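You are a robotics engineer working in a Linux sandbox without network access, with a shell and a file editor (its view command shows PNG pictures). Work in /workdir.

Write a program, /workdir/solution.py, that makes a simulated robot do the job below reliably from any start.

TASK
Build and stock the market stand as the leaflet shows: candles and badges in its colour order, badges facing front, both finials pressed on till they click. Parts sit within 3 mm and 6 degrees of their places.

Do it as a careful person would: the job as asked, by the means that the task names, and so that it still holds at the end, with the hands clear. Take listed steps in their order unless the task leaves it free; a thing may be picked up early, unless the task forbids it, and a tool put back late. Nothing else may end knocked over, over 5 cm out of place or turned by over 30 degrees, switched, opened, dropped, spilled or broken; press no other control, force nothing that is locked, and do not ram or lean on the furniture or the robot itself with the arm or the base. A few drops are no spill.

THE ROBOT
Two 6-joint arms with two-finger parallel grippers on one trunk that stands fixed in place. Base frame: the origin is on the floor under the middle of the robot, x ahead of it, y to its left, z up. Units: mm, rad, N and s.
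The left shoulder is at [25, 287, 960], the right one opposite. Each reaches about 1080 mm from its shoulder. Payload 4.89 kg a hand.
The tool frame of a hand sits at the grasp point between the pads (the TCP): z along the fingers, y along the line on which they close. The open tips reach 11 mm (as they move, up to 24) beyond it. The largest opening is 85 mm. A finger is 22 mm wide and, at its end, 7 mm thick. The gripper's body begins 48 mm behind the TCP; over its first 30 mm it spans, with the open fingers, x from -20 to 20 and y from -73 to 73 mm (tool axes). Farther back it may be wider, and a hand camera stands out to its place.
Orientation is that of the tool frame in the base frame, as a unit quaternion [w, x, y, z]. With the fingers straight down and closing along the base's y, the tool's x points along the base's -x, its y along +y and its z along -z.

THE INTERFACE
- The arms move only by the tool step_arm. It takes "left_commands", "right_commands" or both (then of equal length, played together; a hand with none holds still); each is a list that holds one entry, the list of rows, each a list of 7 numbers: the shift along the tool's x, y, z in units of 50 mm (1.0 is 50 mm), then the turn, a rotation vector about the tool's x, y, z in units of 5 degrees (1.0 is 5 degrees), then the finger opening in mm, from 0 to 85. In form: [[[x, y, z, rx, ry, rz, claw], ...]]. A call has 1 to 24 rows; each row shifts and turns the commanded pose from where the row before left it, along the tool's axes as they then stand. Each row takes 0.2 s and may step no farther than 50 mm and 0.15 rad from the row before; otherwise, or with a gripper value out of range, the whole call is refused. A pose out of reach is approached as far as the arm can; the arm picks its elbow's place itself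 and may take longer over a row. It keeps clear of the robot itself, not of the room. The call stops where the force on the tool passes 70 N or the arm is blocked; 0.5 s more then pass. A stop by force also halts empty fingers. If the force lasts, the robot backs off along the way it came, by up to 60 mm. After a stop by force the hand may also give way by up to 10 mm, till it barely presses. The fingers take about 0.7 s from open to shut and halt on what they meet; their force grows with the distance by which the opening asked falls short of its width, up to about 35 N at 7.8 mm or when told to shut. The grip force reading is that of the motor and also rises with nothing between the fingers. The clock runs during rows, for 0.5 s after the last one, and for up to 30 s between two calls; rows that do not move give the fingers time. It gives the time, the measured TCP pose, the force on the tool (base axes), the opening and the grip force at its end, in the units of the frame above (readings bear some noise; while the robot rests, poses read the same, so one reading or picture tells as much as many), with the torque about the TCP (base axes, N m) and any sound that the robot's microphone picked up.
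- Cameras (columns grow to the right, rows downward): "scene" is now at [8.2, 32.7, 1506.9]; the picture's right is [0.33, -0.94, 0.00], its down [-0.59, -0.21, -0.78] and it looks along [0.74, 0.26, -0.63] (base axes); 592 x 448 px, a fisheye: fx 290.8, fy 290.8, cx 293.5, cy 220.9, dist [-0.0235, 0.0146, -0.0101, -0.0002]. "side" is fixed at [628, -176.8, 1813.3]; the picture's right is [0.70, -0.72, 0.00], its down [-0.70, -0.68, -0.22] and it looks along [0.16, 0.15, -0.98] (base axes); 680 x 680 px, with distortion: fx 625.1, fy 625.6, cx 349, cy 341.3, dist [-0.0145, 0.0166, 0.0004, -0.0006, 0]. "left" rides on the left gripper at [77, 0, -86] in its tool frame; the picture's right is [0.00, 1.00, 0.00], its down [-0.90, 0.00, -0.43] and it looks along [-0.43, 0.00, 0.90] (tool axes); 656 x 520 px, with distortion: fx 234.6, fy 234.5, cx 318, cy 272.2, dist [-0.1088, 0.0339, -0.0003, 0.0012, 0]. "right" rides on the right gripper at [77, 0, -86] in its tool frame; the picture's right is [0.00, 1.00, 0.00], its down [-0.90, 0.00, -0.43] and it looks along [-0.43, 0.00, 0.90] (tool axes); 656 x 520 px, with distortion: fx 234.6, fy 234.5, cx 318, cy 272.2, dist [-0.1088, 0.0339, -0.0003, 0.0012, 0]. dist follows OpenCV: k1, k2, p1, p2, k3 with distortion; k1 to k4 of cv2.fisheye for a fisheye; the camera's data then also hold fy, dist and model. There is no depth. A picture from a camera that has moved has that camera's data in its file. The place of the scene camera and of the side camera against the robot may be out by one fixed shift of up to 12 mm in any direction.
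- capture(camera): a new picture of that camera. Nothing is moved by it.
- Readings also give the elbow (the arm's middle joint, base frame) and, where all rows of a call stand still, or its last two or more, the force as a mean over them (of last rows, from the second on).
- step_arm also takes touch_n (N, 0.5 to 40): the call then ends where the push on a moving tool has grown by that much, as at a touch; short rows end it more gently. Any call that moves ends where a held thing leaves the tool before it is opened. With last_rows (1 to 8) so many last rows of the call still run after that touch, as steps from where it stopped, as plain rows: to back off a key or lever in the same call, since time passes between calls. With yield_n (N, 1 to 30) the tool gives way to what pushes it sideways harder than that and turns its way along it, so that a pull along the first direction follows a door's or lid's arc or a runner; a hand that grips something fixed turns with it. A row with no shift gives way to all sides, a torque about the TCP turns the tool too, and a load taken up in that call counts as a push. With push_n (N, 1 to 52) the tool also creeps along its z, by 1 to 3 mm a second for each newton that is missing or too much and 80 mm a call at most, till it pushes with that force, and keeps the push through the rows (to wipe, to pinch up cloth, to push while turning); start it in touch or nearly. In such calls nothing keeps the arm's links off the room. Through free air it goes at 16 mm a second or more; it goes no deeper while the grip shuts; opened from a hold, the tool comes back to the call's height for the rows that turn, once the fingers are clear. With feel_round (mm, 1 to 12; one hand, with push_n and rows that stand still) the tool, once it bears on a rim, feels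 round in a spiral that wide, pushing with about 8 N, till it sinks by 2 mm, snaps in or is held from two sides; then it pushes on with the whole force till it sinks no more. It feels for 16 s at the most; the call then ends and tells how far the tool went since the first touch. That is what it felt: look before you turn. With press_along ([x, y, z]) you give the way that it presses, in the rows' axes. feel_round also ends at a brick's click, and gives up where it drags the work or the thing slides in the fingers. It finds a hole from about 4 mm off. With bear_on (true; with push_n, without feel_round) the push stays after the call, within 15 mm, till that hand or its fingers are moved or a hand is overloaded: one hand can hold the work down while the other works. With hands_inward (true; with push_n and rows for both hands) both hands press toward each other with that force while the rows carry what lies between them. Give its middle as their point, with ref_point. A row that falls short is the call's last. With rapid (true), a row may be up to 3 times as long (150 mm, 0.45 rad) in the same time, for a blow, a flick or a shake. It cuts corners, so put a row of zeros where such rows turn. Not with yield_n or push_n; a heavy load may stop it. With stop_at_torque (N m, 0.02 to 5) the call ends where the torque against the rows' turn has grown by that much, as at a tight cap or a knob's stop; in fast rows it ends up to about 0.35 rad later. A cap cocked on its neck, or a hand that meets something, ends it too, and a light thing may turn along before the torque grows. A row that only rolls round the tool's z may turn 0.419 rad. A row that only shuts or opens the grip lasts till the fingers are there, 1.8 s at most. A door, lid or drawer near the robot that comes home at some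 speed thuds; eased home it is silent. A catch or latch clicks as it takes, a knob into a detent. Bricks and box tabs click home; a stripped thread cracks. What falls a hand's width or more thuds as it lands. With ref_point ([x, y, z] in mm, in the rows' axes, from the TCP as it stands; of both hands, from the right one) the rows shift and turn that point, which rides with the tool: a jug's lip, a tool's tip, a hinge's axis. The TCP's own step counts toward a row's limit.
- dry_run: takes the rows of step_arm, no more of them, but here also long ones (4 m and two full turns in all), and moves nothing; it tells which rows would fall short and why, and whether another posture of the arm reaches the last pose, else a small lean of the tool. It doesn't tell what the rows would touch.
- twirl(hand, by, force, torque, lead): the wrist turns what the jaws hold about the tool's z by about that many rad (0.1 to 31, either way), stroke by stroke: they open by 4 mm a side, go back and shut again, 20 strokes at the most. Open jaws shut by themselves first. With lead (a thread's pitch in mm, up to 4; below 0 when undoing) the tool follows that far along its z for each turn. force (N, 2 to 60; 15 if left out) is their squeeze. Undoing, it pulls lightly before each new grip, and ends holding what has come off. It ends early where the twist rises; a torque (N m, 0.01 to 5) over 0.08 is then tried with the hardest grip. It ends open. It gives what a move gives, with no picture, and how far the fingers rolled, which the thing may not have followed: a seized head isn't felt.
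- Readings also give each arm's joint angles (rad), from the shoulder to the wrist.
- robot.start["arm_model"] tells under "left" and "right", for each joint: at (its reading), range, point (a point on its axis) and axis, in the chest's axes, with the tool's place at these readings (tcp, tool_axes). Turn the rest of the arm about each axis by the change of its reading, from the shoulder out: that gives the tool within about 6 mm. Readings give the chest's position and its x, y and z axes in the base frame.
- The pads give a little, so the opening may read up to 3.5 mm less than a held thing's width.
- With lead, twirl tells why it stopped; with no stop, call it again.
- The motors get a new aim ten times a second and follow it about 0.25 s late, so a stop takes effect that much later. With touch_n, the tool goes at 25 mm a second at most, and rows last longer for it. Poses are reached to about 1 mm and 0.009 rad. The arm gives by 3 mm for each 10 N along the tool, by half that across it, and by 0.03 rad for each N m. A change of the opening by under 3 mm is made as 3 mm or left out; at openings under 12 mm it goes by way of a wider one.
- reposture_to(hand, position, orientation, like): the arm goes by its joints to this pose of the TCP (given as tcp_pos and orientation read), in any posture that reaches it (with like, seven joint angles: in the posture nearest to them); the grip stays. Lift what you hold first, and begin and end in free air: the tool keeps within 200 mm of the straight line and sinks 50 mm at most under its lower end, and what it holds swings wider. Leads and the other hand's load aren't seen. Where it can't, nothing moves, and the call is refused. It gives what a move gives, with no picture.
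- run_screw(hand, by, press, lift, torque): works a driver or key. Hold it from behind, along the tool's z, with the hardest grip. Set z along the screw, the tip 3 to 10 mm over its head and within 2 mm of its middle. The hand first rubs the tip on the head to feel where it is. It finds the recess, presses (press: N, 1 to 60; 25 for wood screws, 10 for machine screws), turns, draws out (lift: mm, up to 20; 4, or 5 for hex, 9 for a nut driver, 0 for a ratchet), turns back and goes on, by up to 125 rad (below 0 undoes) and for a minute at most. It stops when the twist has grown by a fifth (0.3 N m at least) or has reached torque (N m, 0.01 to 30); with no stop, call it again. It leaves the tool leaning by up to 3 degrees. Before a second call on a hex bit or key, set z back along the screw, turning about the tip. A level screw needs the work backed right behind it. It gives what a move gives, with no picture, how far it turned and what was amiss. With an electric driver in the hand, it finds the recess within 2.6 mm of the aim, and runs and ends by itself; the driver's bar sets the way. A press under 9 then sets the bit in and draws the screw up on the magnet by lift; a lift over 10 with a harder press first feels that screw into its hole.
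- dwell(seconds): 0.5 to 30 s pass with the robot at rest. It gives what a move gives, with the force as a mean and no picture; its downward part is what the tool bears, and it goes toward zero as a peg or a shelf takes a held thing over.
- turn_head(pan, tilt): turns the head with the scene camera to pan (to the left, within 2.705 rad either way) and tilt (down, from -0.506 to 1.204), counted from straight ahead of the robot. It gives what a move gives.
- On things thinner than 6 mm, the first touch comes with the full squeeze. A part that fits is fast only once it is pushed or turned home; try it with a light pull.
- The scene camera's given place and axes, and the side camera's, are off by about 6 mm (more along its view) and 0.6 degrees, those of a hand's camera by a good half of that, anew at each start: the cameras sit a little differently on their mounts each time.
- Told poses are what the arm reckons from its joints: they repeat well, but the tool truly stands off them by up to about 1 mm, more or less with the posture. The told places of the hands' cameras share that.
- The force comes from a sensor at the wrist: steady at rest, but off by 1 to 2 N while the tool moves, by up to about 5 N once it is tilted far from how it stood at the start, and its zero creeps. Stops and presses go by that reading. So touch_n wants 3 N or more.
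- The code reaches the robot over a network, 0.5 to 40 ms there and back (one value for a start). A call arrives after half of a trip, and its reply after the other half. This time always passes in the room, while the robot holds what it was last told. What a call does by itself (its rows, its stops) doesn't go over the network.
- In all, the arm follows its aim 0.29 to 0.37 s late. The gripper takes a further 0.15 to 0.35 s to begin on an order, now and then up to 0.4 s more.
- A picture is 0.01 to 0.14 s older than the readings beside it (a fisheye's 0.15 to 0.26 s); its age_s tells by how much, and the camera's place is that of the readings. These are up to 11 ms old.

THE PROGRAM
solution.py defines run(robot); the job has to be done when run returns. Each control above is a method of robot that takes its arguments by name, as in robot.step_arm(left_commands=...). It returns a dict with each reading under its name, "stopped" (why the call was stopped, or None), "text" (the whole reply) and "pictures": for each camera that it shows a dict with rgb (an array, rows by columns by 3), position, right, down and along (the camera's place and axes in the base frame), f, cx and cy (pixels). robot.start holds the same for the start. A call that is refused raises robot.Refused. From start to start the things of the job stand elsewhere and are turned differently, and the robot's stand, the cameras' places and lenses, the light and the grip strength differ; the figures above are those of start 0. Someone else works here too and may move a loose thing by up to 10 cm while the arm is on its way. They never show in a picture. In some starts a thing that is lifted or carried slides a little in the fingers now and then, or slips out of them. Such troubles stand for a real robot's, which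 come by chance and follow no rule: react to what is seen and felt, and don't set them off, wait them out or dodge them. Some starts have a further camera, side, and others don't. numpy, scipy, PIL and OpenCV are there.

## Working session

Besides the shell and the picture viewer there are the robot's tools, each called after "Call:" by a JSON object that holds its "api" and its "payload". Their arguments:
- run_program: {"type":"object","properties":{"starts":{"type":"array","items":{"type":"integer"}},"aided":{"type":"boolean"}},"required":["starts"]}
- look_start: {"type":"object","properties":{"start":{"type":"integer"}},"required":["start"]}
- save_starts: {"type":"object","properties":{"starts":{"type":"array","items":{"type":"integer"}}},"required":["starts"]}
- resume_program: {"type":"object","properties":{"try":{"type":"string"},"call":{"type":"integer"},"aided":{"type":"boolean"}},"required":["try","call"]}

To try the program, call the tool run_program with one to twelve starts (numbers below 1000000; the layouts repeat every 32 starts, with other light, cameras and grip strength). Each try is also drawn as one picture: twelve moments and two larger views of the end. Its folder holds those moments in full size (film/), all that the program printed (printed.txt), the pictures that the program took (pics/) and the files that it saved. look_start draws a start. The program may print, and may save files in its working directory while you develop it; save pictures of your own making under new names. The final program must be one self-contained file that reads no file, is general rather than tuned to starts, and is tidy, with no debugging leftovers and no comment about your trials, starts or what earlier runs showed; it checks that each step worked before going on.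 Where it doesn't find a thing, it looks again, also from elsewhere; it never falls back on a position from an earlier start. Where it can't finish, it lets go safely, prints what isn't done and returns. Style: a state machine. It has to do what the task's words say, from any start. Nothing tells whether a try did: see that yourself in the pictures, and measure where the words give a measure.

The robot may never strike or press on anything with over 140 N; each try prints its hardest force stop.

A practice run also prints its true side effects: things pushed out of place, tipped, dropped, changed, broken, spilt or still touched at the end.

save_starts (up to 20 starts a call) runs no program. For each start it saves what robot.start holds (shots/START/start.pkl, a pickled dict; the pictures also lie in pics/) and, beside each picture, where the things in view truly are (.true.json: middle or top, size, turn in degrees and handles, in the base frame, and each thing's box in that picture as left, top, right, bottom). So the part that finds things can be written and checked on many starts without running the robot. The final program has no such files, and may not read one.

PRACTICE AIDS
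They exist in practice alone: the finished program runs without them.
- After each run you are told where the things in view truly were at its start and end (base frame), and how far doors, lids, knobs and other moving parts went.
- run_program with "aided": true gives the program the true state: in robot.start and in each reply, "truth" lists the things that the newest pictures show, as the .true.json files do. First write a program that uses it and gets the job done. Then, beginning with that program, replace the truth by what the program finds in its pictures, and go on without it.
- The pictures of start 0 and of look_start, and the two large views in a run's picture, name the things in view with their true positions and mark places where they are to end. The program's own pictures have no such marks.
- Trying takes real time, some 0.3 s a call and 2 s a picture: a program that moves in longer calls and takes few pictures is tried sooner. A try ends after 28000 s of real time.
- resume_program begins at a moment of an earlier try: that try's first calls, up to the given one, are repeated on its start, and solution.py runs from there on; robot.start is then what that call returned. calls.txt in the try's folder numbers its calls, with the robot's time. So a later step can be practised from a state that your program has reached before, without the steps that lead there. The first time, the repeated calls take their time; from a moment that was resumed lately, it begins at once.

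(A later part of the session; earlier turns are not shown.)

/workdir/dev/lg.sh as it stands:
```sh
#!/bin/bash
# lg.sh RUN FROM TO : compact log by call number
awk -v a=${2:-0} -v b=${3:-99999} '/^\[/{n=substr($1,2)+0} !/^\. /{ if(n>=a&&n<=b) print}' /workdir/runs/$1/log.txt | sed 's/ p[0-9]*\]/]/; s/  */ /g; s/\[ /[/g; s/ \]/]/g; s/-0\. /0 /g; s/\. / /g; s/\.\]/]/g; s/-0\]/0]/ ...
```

```bash
cd /workdir && dev/lg.sh 010_start108 0 9999 | grep -v "^\[[0-9 s]*\] >" | grep -A62 "== yellow candle" | cut -c1-150; echo; dev/lg.sh 010_start103 0 9999 | grep -v "^\[[0-9 s]*\] >"| grep -A50 "== yellow candle" | cut -c1-150
```

```text
[269 358s] == yellow candle right [0 8 0] 0.0
[278 370s] grasp 22.0 [0.2 0.2 0.4] [0.7 0.8 0]
[283 378s] sight part [-0.6 0.8 1.2 0.5 -0.1 0] (49, 50) root [0.8 0 0.3] 0.9
[286 381s] sight part [0.7 -0.1 -0.9 -0.1 0 0] (50, 50) root [-0.1 -0.1 -0.1] 0.9
[291 390s] sink 9 [0.3 0.9 1.3] TOUCH [0 -0.1 1.6]
[292 390s] sight part [0.3 -0.6 -0.2 -0.3 -0.2 0] (5, 5) root [-0.4 0.1 0] 0.83
[292 390s] settle [1.1 -1.1 0.9 -0.4 -0.4 -0.3]
[295 394s] verify [0.2 0.6 8.1 -1.2 -0.4 0] (14, 30) 0.72
[303 409s] on top left [-15 0 0] [0 0 6.9] [-0.6 0 0.9]
[304 411s] press 8 [-1 -0.1 9.1] [-1.5 -0.6 12]
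[307 413s] verify [0.6 0.5 8.2 -1 0 0] (18, 30) 0.84
[311 418s] on top left [-15 0 0] [-0.4 -0.2 6.6] [-0.1 -0.1 0.5]
[312 420s] press 8 [-0.9 -0.1 9] [-1.4 0.1 10.3]
[315 422s] verify [0.6 0.5 8.2 -0.9 0 0] (17, 30) 0.84
[315 422s] == purple candle right [0 8 0] 0.0
[326 439s] grasp 22.0 [0.4 -0.5 0.6] [-0.4 0.1 0]
[331 446s] sight part [0.1 0.1 1.2 0 -0.4 0] (47, 50) root [0.9 0.6 0.2] 0.87
[335 449s] sight part [11.4 -0.4 -9.9 -0.2 -10.3 0] (48, 49) root [-0.2 -0.4 -0.1] 0.84
[337 454s] sink 9 [-1 0.9 38.2] TOUCH [-0.1 -0.9 0.8]
[338 454s] sight part [0.7 0.2 0 0.2 -0.1 0] (36, 37) root [0 0.4 0] 0.82
[338 454s] gauge -9.8 [-1.1 1.2 38.2] (36, 37)
[340 457s] sink 9 [-0.4 0.5 38.6] TOUCH [-0.5 -0.3 1.5]
[343 461s] sink 9 [-0.4 -0.4 38.5] TOUCH [-1 -0.8 0.9]
[345 464s] sink 9 [0.6 0.2 38.8] TOUCH [-0.7 -0.1 1.2]
[349 468s] sink 9 [0.7 -0.2 38.8] TOUCH [-0.8 -0.4 1.1]
[352 472s] sink 9 [-0.1 -0.5 38.7] TOUCH [0.2 -0.5 0.8]
[353 472s] sight part [-1.2 -0.2 0 -0.2 0.7 0] (34, 37) root [-0.3 -0.2 0] 0.85
[353 472s] gauge -9.4 [0.8 -1.3 38.6] (34, 37)
[355 475s] sink 9 [-0.4 -0.4 38.3] TOUCH [-0.1 -0.5 0.6]
[358 478s] sink 9 [1 1.1 38.7] TOUCH [-0.3 -0.3 1.6]
[360 481s] sink 9 [-0.8 0.9 38.1] TOUCH [-0.2 -0.3 1.5]
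[363 485s] sink 9 [-0.9 0.5 38.1] TOUCH [-0.6 -0.6 1.7]
[366 488s] sink 9 [-0.9 -0.4 38.5] TOUCH [-0.3 -0.3 1.8]
[367 488s] sight part [0.5 -0.1 0 -0.1 -0.3 0] (37, 37) root [-0.1 0 0] 0.85
[367 488s] gauge -9.5 [-0.7 0.1 38.5] (37, 37)
[369 492s] sink 9 [-0.7 -0.7 38.5] TOUCH [-0.2 -0.4 2]
[372 495s] sink 9 [-0.7 -1.2 38.4] TOUCH [-0.1 -0.9 0.6]
[375 499s] sink 9 [0.4 -0.8 38.6] TOUCH [-0.3 -0.6 1.3]
[377 502s] sink 9 [-1.7 0 38.5] TOUCH [-0.1 -0.7 0.9]
[380 505s] sink 9 [0.4 -1.2 38.7] TOUCH [-0.1 -0.2 0.9]
[381 505s] sight part [-0.3 0.2 0 0.2 0.2 0] (37, 37) root [0 0 0] 0.86
[381 505s] gauge -9.4 [0.2 -1.6 38.6] (37, 37)
[381 505s] TROUBLE insert the part does not go in
[385 510s] again base [675.1 97.6 740] -90.2 [0.2 -0.3 0 0 0 -0.1] 1 0.97
[388 513s] sight part [-5.3 -0.2 0.7 -0.3 1.5 0] (54, 57) root [-0.1 0.4 0] 0.85
[392 517s] sight part [0.8 -0.1 -1.7 0 1.9 0] (54, 57) root [0.1 0.5 -0.2] 0.84
[395 522s] sink 9 [0.1 -0.2 37.2] TOUCH [-0.4 -0.6 1.1]
[396 522s] sight part [6.5 0 1.4 0 -4.9 0] (38, 38) root [0.1 -0.5 0.2] 0.86
[396 522s] gauge -9.4 [-1.3 6.2 38.6] (38, 38)
[398 525s] sink 9 [-0.5 0 39.5] TOUCH [-0.5 -0.5 0.8]
[400 527s] sink 9 [0.1 0.1 39.4] TOUCH [-0.6 -0.1 1.2]
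[402 530s] sink 9 [0.6 -0.7 39.7] TOUCH [-0.2 -0.1 0.5]
[404 532s] sink 9 [0.2 1.2 38.4] TOUCH [-0.6 -0.3 1.9]
[407 536s] sink 9 [-0.6 0 38.3] TOUCH [-1 -0.7 1.2]
[408 536s] sight part [-2.1 0.3 0 0.3 1.6 0] (38, 38) root [-0.2 0 0] 0.83
[408 536s] gauge -9.5 [0 -2.1 38.5] (38, 38)
[411 540s] sink 9 [-0.7 0.1 37.8] TOUCH [-0.5 -0.6 0.7]
[413 542s] sink 9 [-0.1 0.5 38] TOUCH [-0.3 -0.4 1]
[416 546s] sink 9 [0 0.7 38.4] TOUCH [-0.4 -0.7 0.4]
[419 550s] sink 9 [0.3 -1.1 38.5] TOUCH [0.1 -0.7 1]
[422 553s] sink 9 [1.1 0.3 38.6] TOUCH [-0.4 -0.8 0.5]
[423 553s] sight part [1.3 -0.2 0 -0.3 -1.2 0] (37, 37) root [0 -0.1 0] 0.85
[423 553s] gauge -9.3 [0.9 1.6 38.7] (37, 37)

[325 428s] == yellow candle right [0 8 0] 0.1
[334 440s] grasp 22.0 [0.1 0.1 0.1] [-0.3 -0.6 0.4]
[338 446s] sight part [0 -0.8 1.8 -0.3 -0.7 0] (49, 49) root [0.5 0.1 0.1] 0.84
[342 449s] sight part [0.2 0 -1 0 0.3 0] (50, 50) root [-0.3 -0.4 0] 0.94
[347 458s] sink 9 [0.2 -0.3 1.4] TOUCH [-0.2 0.7 1.7]
[348 458s] sight part [-9.7 0.8 9.6 0.3 8 0] (9, 12) root [-0.1 0 0] 0.91
[348 458s] settle [-10.4 0.6 10.9 0.3 8 -0.3]
[348 458s] TROUBLE settle the part is not in its seat
[351 464s] again base [760.6 -19 740] 5.2 [0 0.5 0 0 0 0] 1 0.98
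[354 468s] sight part [5.4 -0.6 -0.8 -0.3 -3.1 0] (44, 44) root [0.5 -0.5 0] 0.9
[358 472s] sight part [0.6 0 0.2 0.1 -0.1 0] (43, 44) root [-0.5 0.2 0] 0.91
[362 478s] sink 9 [-0.7 -3.5 19.8] TOUCH [-0.2 0.2 0.5]
[363 478s] sight part [-6.2 0.1 -9.3 0 3.6 0] (16, 24) root [-0.2 -0.3 0] 0.91
[363 478s] gauge -37.5 [-2.8 -10.1 10.5] (16, 24)
[366 483s] sink 9 [0.3 -0.1 15.1] TOUCH [0.2 0 1]
[369 487s] sink 9 [-0.2 -0.1 15.1] TOUCH [0.4 0.3 1.5]
[371 489s] sink 9 [0 0.5 15.4] TOUCH [-0.2 0.3 1.4]
[373 492s] sink 9 [-0.3 -1.7 12.7] TOUCH [0.1 0.6 0.9]
[376 496s] sink 9 [-1.2 -0.5 13.2] TOUCH [0 1.1 1.1]
[377 496s] sight part [-5.3 -1.2 -10.4 -0.2 2.8 0] (19, 34) root [0 0.1 0] 0.89
[377 496s] gauge -45.0 [-1.5 -6.3 3] (19, 34)
[380 502s] sink 9 [1 -0.4 5.8] TOUCH [-0.4 0.2 1.1]
[383 505s] sink 9 [-0.2 -1.2 5.6] TOUCH [0 0.3 1.3]
[385 508s] sink 9 [0.3 0.1 4.6] TOUCH [-0.4 0.1 0.9]
[388 512s] sink 9 [-0.8 -0.1 4.8] TOUCH [0.3 0.6 0.5]
[391 515s] sink 9 [0.6 0.5 5] TOUCH [-0.1 0.8 1.2]
[392 515s] sight part [-10.6 0.1 -4.1 -0.1 7.3 0.1] (21, 40) root [0 0.5 -0.1] 0.9
[392 515s] gauge -47.4 [-2.3 -9.9 0.6] (21, 40)
[395 520s] sink 9 [-0.2 0.2 1.6] TOUCH [-0.6 1.1 2]
[396 522s] sink 16 [0.2 0.5 1.3] [-2.7 0 15.2]
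[397 522s] sight part [-9.6 -0.7 1.3 -0.4 6 0.1] (20, 37) root [0 -0.4 0.1] 0.91
[397 522s] settle [-9 -0.9 3.5 -0.6 12.9 0.2]
[397 522s] TROUBLE settle the part is not in its seat
[398 525s] draw 12.1 [2.3 -0.8 -15.3]
[402 530s] verify [0 0.1 0.1 0.1 0 0] (0, 24) 0.0
[402 530s] TROUBLE verify the part did not stay in its seat
[410 540s] again base [760.3 -19.9 740] 5.3 [-0.4 -0.4 0 0 0 0] 3 0.92
[413 550s] again tray [818 -312 740] -88.6 [-0.1 -0.3 0 0 0 0] 1 0.99
[423 564s] search [683.1 -55.9 760.1] [(0.0), (0.0), (0.0), (0.0)]
```

```bash
cd /workdir; ls; wc -l src/*.py dev/*.py; cat src/g_job.py
```

```text
__pycache__
build.sh
dev
pics
runs
sheet.py
shots
solution.py
src
start0
tab.py
v
    83 src/a_geom.py
   269 src/b_shapes.py
   332 src/c_fit.py
   120 src/d_find.py
   165 src/e_arm.py
   240 src/f_plan.py
   531 src/g_job.py
    82 dev/a_geom.py
   109 dev/b_shapes.py
   231 dev/c_fit.py
     9 dev/calls.py
    25 dev/cases.py
    30 dev/col.py
    18 dev/leaf0.py
    68 dev/lib.py
    31 dev/m2.py
    93 dev/meas.py
     8 dev/mont.py
    32 dev/rect.py
    21 dev/sheet2.py
    16 dev/t_find.py
    12 dev/t_free.py
    12 dev/t_lay.py
    16 dev/t_leaf.py
    14 dev/t_mask.py
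    19 dev/t_plan.py
    26 dev/t_prof.py
    16 dev/t_read.py
    10 dev/t_sign.py
    26 dev/t_slide.py
    15 dev/t_tray.py
    64 dev/tail.py
    19 dev/x1.py
    30 dev/x2.py
    33 dev/x3.py
    18 dev/x4.py
    45 dev/xlib.py
  2888 total
# ---------------------------------------------------------------------------
# The job
# ---------------------------------------------------------------------------

BADGE_COLOURS = ("orange", "green", "blue", "purple")
CANDLE_COLOURS = ("red", "yellow", "green", "purple")
BADGE_SPOTS = [(-101 + 12 * i, 58.5 - i, 0) for i in ROW]       # on the leaflet, in the picture of the finished stand
CANDLE_SPOTS = [(103.6 + 26.9 * i, 31, 0) for i in ROW]         # and in the one from above

# Poses to look over the table from: position, yaw and tilt.
TOURS = {
    "right": [((860, -290, 1000), 0, 0), ((880, -240, 980), 0, 20), ((900, -20, 950), 0, 45),
              ((870, 10, 1000), 0, 20), ((790, 10, 1000), 0, 0)],
    "left": [((800, 320, 1000), 0, 0), ((900, 320, 980), 0, 10)],
}
DETOURS = [(0, 0, 0), (-20, 40, 20), (20, -40, 10), (-50, 0, 40)]       # shifts of the tours for further looks
LOOK_HEIGHT = 920.0

MAX_SLIDES, MAX_HOPS, MAX_MISHAPS = 5, 16, 8


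class Step:
    """A place on the base or the tray, the part that belongs there, and the steps whose parts carry it."""

    def __init__(self, kind, colour, root, place, supports=()):
        self.kind, self.colour, self.root, self.place, self.supports = kind, colour, root, place, supports
        self.depth = HANDLING[kind].depth
        self.part, self.clicked, self.presses = None, False, 0

    def __str__(self):
        return f"{self.colour} {self.kind}"

    def carrier(self):
        if not self.supports:
            return self.root
        return self.supports[0].part if len(self.supports) == 1 else self.supports[0].part.parent

    def seat(self):
        """Where the part has to go, as its supports really stand."""
        if not self.supports:
            return self.root.world() @ self.place
        x, y, z = self.place[:3, 3]
        first, last = self.supports[0], self.supports[-1]
        xs = (x - 50, x + 50) if first is last else (first.place[0, 3], last.place[0, 3])
        left, right = [carry(support.part.world() @ inverse(support.place), (at, y, z + self.depth))
                       for support, at in zip((first, last), xs)]
        yaw = np.degrees(np.arctan2(*(right - left)[1::-1]))
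        return at_height(pose((left + right) / 2), TABLE_Z + z) @ turn(EZ, yaw)


def leaflet_steps(base, badges, candles):
    sides = [Step("side", "brown", base, shift(x, 0, 8) @ turn(EZ, 90)) for x in (-125, 125)]
    lower = Step("candle shelf", "pink", base, shift(0, -30, 56), sides)
    upper = Step("badge shelf", "teal", base, shift(0, 30, 92), sides)
    posts = [Step("post", "amber", base, shift(x, 30, 93), [upper]) for x in (-100, 100)]
    sign = Step("sign", "cream", base, shift(0, 30, 174), posts)
    return (sides + [lower, upper]
            + [Step("badge", colour, base, shift(44 * i, 30, 95), [upper]) for colour, i in zip(badges, ROW)]
            + [Step("candle", colour, base, shift(54 * i, -30, 20), [lower]) for colour, i in zip(candles, ROW)]
            + posts + [sign] + [Step("finial", "red", base, shift(x, 30, 211), [sign]) for x in (-100, 100)])


class Job:
    """The state machine. Each state is a method that returns the next one; a Trouble leads to recover."""

    def __init__(self, robot):
        self.refused = robot.Refused
        self.hands = [Hand(robot, "left"), Hand(robot, "right")]
        self.left, self.right = self.hands
        self.things, self.parts, self.steps, self.views = [], [], [], []
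        self.hand = self.base = self.tray = self.leaflet = self.room_at = None
        self.step = self.plan = self.goal = None
        self.slides = self.mishaps = 0

    def run(self):
        state = self.survey
        while state:
            try:
                log("state", state.__name__, quiet=True)  #dev
                state = state()
            except (Trouble, self.refused) as trouble:
                print(f"{self.step or 'at the start'}: {trouble}")
                log("TROUBLE", state.__name__, trouble)  #dev
                state = None if state == self.give_up else self.recover

    # ----- moving -----

    def use(self, hand):
        """Park the other arm, so that this one has the table to itself."""
        if hand is not self.hand:
            self.park(self.right if hand is self.left else self.left)
            self.hand = hand

    def park(self, hand):
        self.travel(hand, tool_pose((470, 460 * hand.sign, 1050)))

    def travel(self, hand, goal):
        for T in route(hand, goal, self.things):
            if (distance(T, hand.tool) > 1.5 or angle(T, hand.tool) > 1) and not hand.go(T, 32 if hand.load else 45):
                raise Trouble(f"the {hand.name} arm was stopped: {hand.stopped}")

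    def withdraw(self):
        """Open the fingers and draw them off the part."""
        hand = self.hand
        hand.grip(self.plan.grip.opening)
        goal = hand.within_reach(pose(way_out(hand.tool) * (self.plan.clear + 10)) @ hand.tool)
        hand.glide((goal - hand.tool)[:3, 3], 15)

    def draw_out(self, height):
        """Raise the held part gently out of what it sits in. Where that comes along, set it back: False."""
        hand, start, rest = self.hand, self.hand.tool, self.hand.force
        for aside in (1, -2, 2, -1):
            free = hand.rise(start[2, 3] + height - hand.tool[2, 3], 3.5, touch_n=3.5)
            log("draw", round(hand.tool[2, 3] - start[2, 3], 1), hand.force - rest, quiet=free)  #dev
            if hand.force[2] < rest[2] - 3:
                break
            if free:
                return True
            hand.glide(0.7 * aside * hand.tool[:3, 1])
        hand.glide((start - hand.tool)[:3, 3], 3.0, touch_n=10)
        return False

    # ----- looking -----

    def look_from(self, hand, T):
        self.use(hand)
        self.travel(hand, hand.within_reach(T))
        return hand.look()

    def tour(self, hand):
        detour = pose(DETOURS[self.mishaps % len(DETOURS)])
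        return [self.look_from(hand, detour @ tool_pose(*stop)) for stop in TOURS[hand.name]]

    def circle(self, hand, thing, yaws, height):
        """Views of a thing, from this height or as little more as is safe, with the hand turned by each of the yaws."""
        views, sample = [], next(view for view in self.views if view.hand is hand)
        obstacles = obstacles_of([other for other in self.things if other is not hand.load])
        for yaw in yaws:
            for z in np.arange(height, 1130, 30):
                over = at_height(pose(thing.middle()), z) @ turn(EZ, yaw)
                tools = [hand.within_reach(over @ tool_pose((x, y, 0), 0, tilt))
                         for x in (-40, 0, 40) for y in (-50, 0, 50) for tilt in (0, 20)]
                tools = [T for T in tools if hand.strain(T) < np.inf and is_clear(hand, T, obstacles)]
                if tools:
                    views.append(self.look_from(hand, max(tools, key=lambda T: sample.moved_to(T).coverage(thing))))
                    break
        return views

    def find(self, kind, colour, views, z, yaws, spread, play=SETTLED):
        (score, T), = ColourMap(views).places(SHAPES[kind].marks, shift(z=z), yaws, 1)
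        thing = Thing(kind, colour, T, play)
        fit(views, {thing: spread}, self.things, (12, 8, 4, 2))
        log("find", kind, round(score, 2), thing.pose[:3, 3], round(yaw_of(thing.pose), 1), round(lean_of(thing.pose), 1), round(agreement(views, [thing], self.things), 2))  #dev
        if score < 0.4:
            raise Trouble(f"the {kind} is not to be seen")
        self.things.append(thing)
        return thing

    def find_again(self, root):
        """Look at the base or the tray from above, and find it also where it has been moved."""
        before = root.pose  #dev
        views = self.circle(self.hand, root, (0,), 980 + 25 * (self.mishaps % 3))
        if track(views, root, self.things) < 0.8:
            views += self.circle(self.hand, root, (-45, 45), 1020)
            seek_moved(views, root, self.things)
            if track(views, root, self.things) < 0.5:
                raise Trouble(f"the {root.kind} is not to be seen")
        log("again", root.kind, root.pose[:3, 3], round(yaw_of(root.pose), 1), tw(before, root.pose), len(views), round(agreement(views, [root], self.things), 2))  #dev

    def fill_tray(self, views):
        def add(kind, colour, T):
            part = Thing(kind, colour, T)
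            part.seat(self.tray.pose @ T, self.tray)
            self.parts.append(part)
            self.things.append(part)
            return part

        for x in (35, 90):
            add("side", "brown", shift(x, 70, 4) @ turn(EZ, 90))
        for x in (-90, -30):
            add("post", "amber", shift(x, 115, 5))
        for kind, y, colours in (("badge", -120, BADGE_COLOURS), ("candle", -55, CANDLE_COLOURS)):
            row = [add(kind, None, shift(58 * i, y, 4)) for i in ROW]
            table = [[presence(views, Thing(kind, colour, part.world()), []) for colour in colours] for part in row]
            order, lead = best_order(np.array([table]), colours)
            log(kind, order, round(lead, 2))  #dev
            if lead < 0.1:
                raise Trouble(f"the {kind}s in the tray cannot be told apart")
            for part, colour in zip(row, order):
                part.colour = colour
        on_tray = ColourMap(views, self.things, around(self.tray.pose[:2, 3], 130))
        for score, T in on_tray.places(SHAPES["finial"].marks, shift(z=TABLE_Z + TRAY_TOP), [0], 2):
            log("finial", round(score, 2), (inverse(self.tray.pose) @ T)[:3, 3])  #dev
            finial = add("finial", "red", inverse(self.tray.pose) @ T)
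            finial.home, finial.play = None, (3, 3, 0.2, 0.05, 0.05, 0.05)
            fit(views, {finial: finial.play}, self.things, (8, 4, 2))

    def spot(self):
        """Look at the part that is to be taken, and bring its pose up to date."""
        part, view = self.plan.part, self.hand.look()
        before = part.world()  #dev
        agreed = track([view], part.lineage()[-1], self.things)
        log("spot", tw(before, part.world()), round(agreed, 2), edge_count([view], [part], self.things), round(presence([view], part, self.things), 2), quiet=agreed > 0.7 and distance(before, part.world()) < 2.5)  #dev
        if agreed < 0.5 or presence([view], part, self.things) < 0.3:
            raise Trouble(f"the {part.kind} is not where it was")
        self.hand.trust(view)

    def sight(self):
        """Look at the held part and at its seat, and bring both up to date."""
        hand, root, view = self.hand, self.step.root, self.hand.look()
        before = hand.load.pose, root.pose  #dev
        track_load(view, hand.load, self.things)
        agreed = track([view], root, self.things)
        log("sight part", tw(before[0], hand.load.pose), edge_count([view], [hand.load], self.things), "root", tw(before[1], root.pose)[[0, 1, 5]], round(agreed, 2))  #dev
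        if agreed < 0.5:
            raise Trouble(f"the {root.kind} is not where it was")
        hand.trust(view)
        return view

    # ----- states: getting ready -----

    def survey(self):
        """Find the base, the tray and the leaflet, and learn how the right hand's camera sits."""
        self.things, self.parts = [], []
        for hand in self.hands:
            hand.claw, hand.mount = 20.0, hand.told_mount
        self.views = views = self.tour(self.right)
        self.base = self.find("base", "wood", views, TABLE_Z, FULL_TURN, ON_TABLE)
        self.tray = self.find("tray", "wood", views, TABLE_Z, FULL_TURN, ON_TABLE)
        self.leaflet = self.find("leaflet", "cream", views[1:3], TABLE_Z, np.arange(-150, -30, 3.0), LEANING)
        views += self.circle(self.right, self.base, (-60, 75), 950)
        self.calibrate([self.base, self.tray])
        self.fill_tray(views)
        return self.survey_rack

    def calibrate(self, things):
        fit(self.views, dict.fromkeys(things, ON_TABLE), self.things, (10, 6, 3, 2, 2), calibrate=True)
        counts = [edge_count([view], [thing], self.things) for view in self.views for thing in things]
        log("calibrate", self.base.pose[:3, 3], round(yaw_of(self.base.pose), 2), [round(a / b, 2) for a, b in counts if b > 200])  #dev
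        if any(found < 0.35 * in_sight for found, in_sight in counts if in_sight > 200):
            raise Trouble("the pictures do not agree with each other")

    def survey_rack(self):
        """Learn how the left hand's camera sits, and find the shelves and the sign."""
        views = self.tour(self.left)
        self.views = self.views + views
        views += self.circle(self.left, self.base, (0, -75, 60), 950)
        self.views += views[len(TOURS["left"]):]
        self.calibrate([self.base])
        for kind, colour in (("candle shelf", "pink"), ("badge shelf", "teal"), ("sign", "cream")):
            self.parts.append(self.find(kind, colour, views, RACK_Z, HALF_TURN, ON_RACK, (2, 2, 1.5, 1, 1.5, 1)))
        self.room_at = ColourMap(self.views, self.things).room_around(self.base)
        return self.read_leaflet

    def read_leaflet(self):
        (badges, sure_a), (candles, sure_b) = [
            max((read_row(view, self.leaflet, spots, colours) for view in self.views), key=lambda found: found[1])
            for spots, colours in ((BADGE_SPOTS, BADGE_COLOURS), (CANDLE_SPOTS, CANDLE_COLOURS))]
        log("leads", round(sure_a, 2), round(sure_b, 2), badges, candles)  #dev
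        if min(sure_a, sure_b) < 0.1:
            raise Trouble("the colours on the leaflet are not clear")
        print(f"The leaflet shows the badges {', '.join(badges)} and the candles {', '.join(candles)}.")
        self.steps, self.mishaps = leaflet_steps(self.base, badges, candles), 0
        return self.make_room

    def parts_for(self, step):
        return [part for part in self.parts
                if (part.kind, part.colour) == (step.kind, step.colour) and self.base not in part.lineage()]

    def make_room(self):
        """Draw the bare base to where the arms reach all its places, if they do so badly where it lies."""
        demands = [(self.parts_for(step)[0], step.place) for step in self.steps
                   if step.kind in ("side", "badge", "finial") and abs(step.place[0, 3]) > 50]
        found = self.slides < MAX_SLIDES and plan_slide(self.base, demands, self.hands, self.things, self.room_at)
        if not found:
            return self.choose
        self.plan, self.goal = found
        log("slide to", self.goal[:3, 3], round(yaw_of(self.goal)), self.plan.hand.name, round(self.plan.cost, 1))  #dev
        return self.approach

    def slide(self):
        hand, base = self.hand, self.base
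        grip = inverse(base.pose) @ hand.tool
        hand.follow([T @ grip for T in slide_path(base.pose, self.goal)[1:]])
        log("slid", hand.stopped, hand.force, hand.opening, twist_between(self.goal @ grip, hand.tool)[:3])  #dev
        drawn = hand.tool @ inverse(grip)
        base.pose = shift(*drawn[:2, 3], TABLE_Z) @ turn(EZ, yaw_of(drawn))
        self.slides += 1
        self.withdraw()
        self.find_again(base)
        return self.make_room

    # ----- states: taking a part -----

    def choose(self):
        self.step = next((step for step in self.steps if not step.part), None)
        self.plan = None
        if not self.step:
            return self.inspect
        plans = [plan_move(part, part.world(), self.step.seat(), HANDLING[part.kind].grips, self.hands, self.things)
                 for part in self.parts_for(self.step)]
        if not any(plans):
            raise Trouble("no grip reaches both the part and its place")
        self.plan = min(filter(None, plans), key=lambda plan: plan.cost)
        log("==", str(self.step), self.plan.hand.name, tool_angles(self.plan.grip.pose).round(), round(self.plan.cost, 1))  #dev
        return self.approach

    def grip_pose(self, short=0.0):
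        """The tool's pose for the grip, or that far short of it. A part in a seat is taken as the seat has it."""
        part = self.plan.part
        T = (part.world() if part.home is None else part.parent.world() @ part.home) @ self.plan.pick_turn
        return pose(way_out(T @ self.plan.grip.pose) * short) @ T @ self.plan.grip.pose

    def approach(self):
        hand, over = self.plan.hand, self.grip_pose(self.plan.clear)
        self.use(hand)
        hand.claw = self.plan.grip.opening
        self.travel(hand, hand.within_reach(at_height(over, max(LOOK_HEIGHT, over[2, 3]))))
        self.spot()
        return self.descend

    def descend(self):
        hand = self.hand
        if not (hand.go(self.grip_pose(self.plan.clear), 25) and hand.go(self.grip_pose(6), touch_n=6)):
            raise Trouble("the fingers met something")
        self.spot()
        hand.go(self.grip_pose(3), touch_n=4)
        hand.glide((self.grip_pose() - hand.tool)[:3, 3], 2.0, touch_n=4)
        log("at grip", twist_between(self.grip_pose(), hand.tool)[:3], hand.stopped, hand.force, quiet=not hand.stopped)  #dev
        return self.grasp

    def grasp(self):
        hand, plan = self.hand, self.plan
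        held, before = inverse(hand.tool) @ plan.part.world() @ plan.pick_turn, hand.force
        hand.grip(0.0)
        log("grasp", hand.opening, hand.force - before, twist_between(inverse(plan.grip.pose), held)[:3])  #dev
        if not -4 < hand.opening - plan.grip.width < 2:
            raise Trouble("the fingers did not close on the part")
        if plan.part is self.base:
            return self.slide
        hand.take(plan.part, plan.grip.squared(held))
        return self.lift

    def lift(self):
        if not self.draw_out(18):
            self.hand.let_go()
            raise Trouble("the part does not come free")
        return self.bring

    # ----- states: seating it -----

    def seated_tool(self, height):
        """The tool's pose with the held part this high over its seat."""
        return shift(z=height) @ self.step.seat() @ self.plan.seat_turn @ inverse(self.plan.part.pose)

    def offset(self):
        """The held part's position in the axes of its seat."""
        return (inverse(self.step.seat()) @ self.plan.part.world())[:3, 3]

    def bring(self):
        """Carry the part over all that stands on the base, and see that the base is still there."""
        hand, step = self.hand, self.step
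        low = step.depth + 9
        high = top_of([thing for thing in self.things if step.root in thing.lineage()]) + 10 - step.seat()[2, 3]
        if high > low + 12:
            self.travel(hand, hand.within_reach(self.seated_tool(high)))
            self.sight()
            self.travel(hand, self.seated_tool(low + 8))
            if not hand.go(self.seated_tool(low), touch_n=6):
                raise Trouble("the part met something")
        else:
            self.travel(hand, self.seated_tool(low))
        self.sight()
        return self.insert

    def hover(self, aside, height):
        """Shift the held part to this place over its seat."""
        for _ in range(2):
            miss = (self.step.seat() @ pose((*aside, height)) - self.plan.part.world())[:3, 3]
            if np.hypot(*miss[:2]) > 0.45 or abs(miss[2]) > 1.5:
                self.hand.glide(miss)

    def sink(self, force):
        """Lower the held part till it bears with the force, slowly at first and at last; its height then."""
        start, drop, poses = self.offset()[2], 0.0, []
        while start - drop > -5:
            drop += 4.0 if drop > 14 and start - drop > 9 else 1.5
            poses.append(shift(z=-drop) @ self.hand.tool)
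        if poses:
            self.hand.follow(poses, touch_n=force)
        log("sink", force, self.offset(), "TOUCH" if self.hand.stopped else "", self.hand.force)  #dev
        return self.offset()[2]

    def gauge(self):
        """With the part on the rim of its seat its height is known, which makes a look at it sharper."""
        part, view = self.plan.part, self.sight()
        error = self.offset()[2] - self.step.depth
        if abs(error) < 4:
            part.home = part.pose = inverse(self.hand.tool) @ shift(z=-error) @ part.world()
            fit([view], {part: part.play * (1, 1, 0.05, 1, 1, 1)}, self.things, (5, 3, 2))
            part.home = part.pose
        log("gauge", round(error, 1), self.offset(), edge_count([view], [part], self.things))  #dev

    def insert(self):
        """Lower the part; wherever it lands short of its seat, hop round till it goes on."""
        ledge, misses = self.step.depth, []
        self.hand.sounds = ""
        for hop in range(MAX_HOPS):
            aside = likeliest_spot(misses)
            if hop % 4 == 0:
                self.hand.go(pose(self.step.seat()[:3, :2] @ aside) @ self.seated_tool(ledge + 3.5))
            self.hover(aside, ledge + 2.5)
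            height = self.sink(9)
            if height < 4:
                return self.settle
            if height < ledge - 4:
                ledge, misses = height, []
            misses.append(self.offset()[:2])
            if hop % 5 == 0:
                self.gauge()
                misses = [miss + self.offset()[:2] - misses[-1] for miss in misses]
        raise Trouble("the part does not go in")

    def settle(self):
        """Push the part home, and see that it is there before letting go."""
        if self.offset()[2] > 1.5 or self.step.kind == "finial" and "snap" not in self.hand.sounds:
            self.sink(16)
        self.step.clicked = "snap" in self.hand.sounds
        self.sight()
        aimed = self.step.seat() @ self.plan.seat_turn
        log("settle", tw(aimed, self.plan.part.world()))  #dev
        if distance(aimed, self.plan.part.world()) > 6 and not self.step.clicked:
            raise Trouble("the part is not in its seat")
        return self.release

    def release(self):
        part, step = self.plan.part, self.step
        self.hand.let_go()
        part.seat(step.seat(), step.carrier())
        step.part = part
        self.withdraw()
        return self.verify

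    def verify(self):
        """See that the part sits in its place; press it down where it stands proud or has to click."""
        step, part, view = self.step, self.step.part, self.hand.look()
        track([view], step.root, self.things)
        if agreement([view], [part], self.things) < 0.6:
            starts = [part.pose @ shift(z=height) for height in np.arange(0, step.depth + 1, 4)]
            refit([view], part, starts, ANYHOW, self.things, (8, 4, 2))
        off, lean = (inverse(step.seat()) @ part.world())[:3, 3], lean_of(part.world())
        log("verify", tw(step.seat(), part.world()), edge_count([view], [part], self.things), round(presence([view], part, self.things), 2))  #dev
        if presence([view], part, self.things) < 0.3 or np.hypot(*off[:2]) > 8 or lean > 12:
            part.lay(part.world())
            step.part = None
            raise Trouble("the part did not stay in its seat")
        if (off[2] > 2.5 or step.kind == "finial" and not step.clicked) and step.presses < 2:
            return self.press_down
        part.seat(step.seat(), step.carrier())
        self.mishaps = 0
        return self.choose

    def press_down(self):
        """Press on top of the part with the shut fingers."""
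        step = self.step
        step.presses += 1
        hand, T = plan_press(step.part, self.hands, self.things)
        self.use(hand)
        hand.claw, hand.sounds = 0.0, ""
        self.travel(hand, shift(z=12) @ T)
        view = hand.look()
        track([view], step.root, self.things)
        hand.trust(view)
        T = plan_press(step.part, [hand], self.things)[1]
        hand.go(shift(z=5) @ T)
        hand.rise(-12, 1.5, touch_n=4)
        log("on top", hand.name, tool_angles(T), twist_between(T, hand.tool)[:3], hand.force)  #dev
        for force in (28, 40, 52) if step.kind == "finial" else (8,):
            if "snap" not in hand.sounds:
                hand.press(force)
                log("press", force, twist_between(T, hand.tool)[:3], hand.force)  #dev
        step.clicked |= "snap" in hand.sounds
        hand.rise(30, 10)
        hand.grip(30.0)
        return self.verify

    # ----- states: putting things right, and ending -----

    def recover(self):
        """Draw the hand clear, look where things are now, and go on from there."""
        hand, plan = self.hand, self.plan
        self.mishaps += 1
        if self.mishaps > MAX_MISHAPS:
            return self.give_up
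        if not self.steps:
            return self.survey
        if hand.load:
            sunk = self.step.depth + 9 - self.offset()[2]
            if sunk > 2 and np.hypot(*self.offset()[:2]) < 10 and not self.draw_out(sunk):
                return self.release
        elif plan and hand is plan.hand and distance(hand.tool, self.grip_pose()) < plan.clear:
            self.withdraw()
        self.find_again(self.base)
        if hand.load:
            return self.bring
        if not self.step:
            return self.choose if self.steps[0].part else self.make_room
        return self.verify if self.step.part else self.search

    def search(self):
        self.hand.claw = 40.0
        self.find_again(self.tray)
        part = self.plan.part
        views = self.circle(self.hand, part, (0,), 1000) + self.circle(self.hand, part, (-80, 0, 80), 930)
        log("search", part.world()[:3, 3], [round(presence([view], part, self.things), 2) for view in views])  #dev
        return None

    def inspect(self):
        return self.finish

    def finish(self):
        for hand in self.hands:
            self.park(hand)
        print("The stand is built and stocked.")

    def give_up(self):
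        print("Not done:", ", ".join(str(step) for step in self.steps if not step.part) or "everything")


def run(robot):
    Job(robot).run()
```

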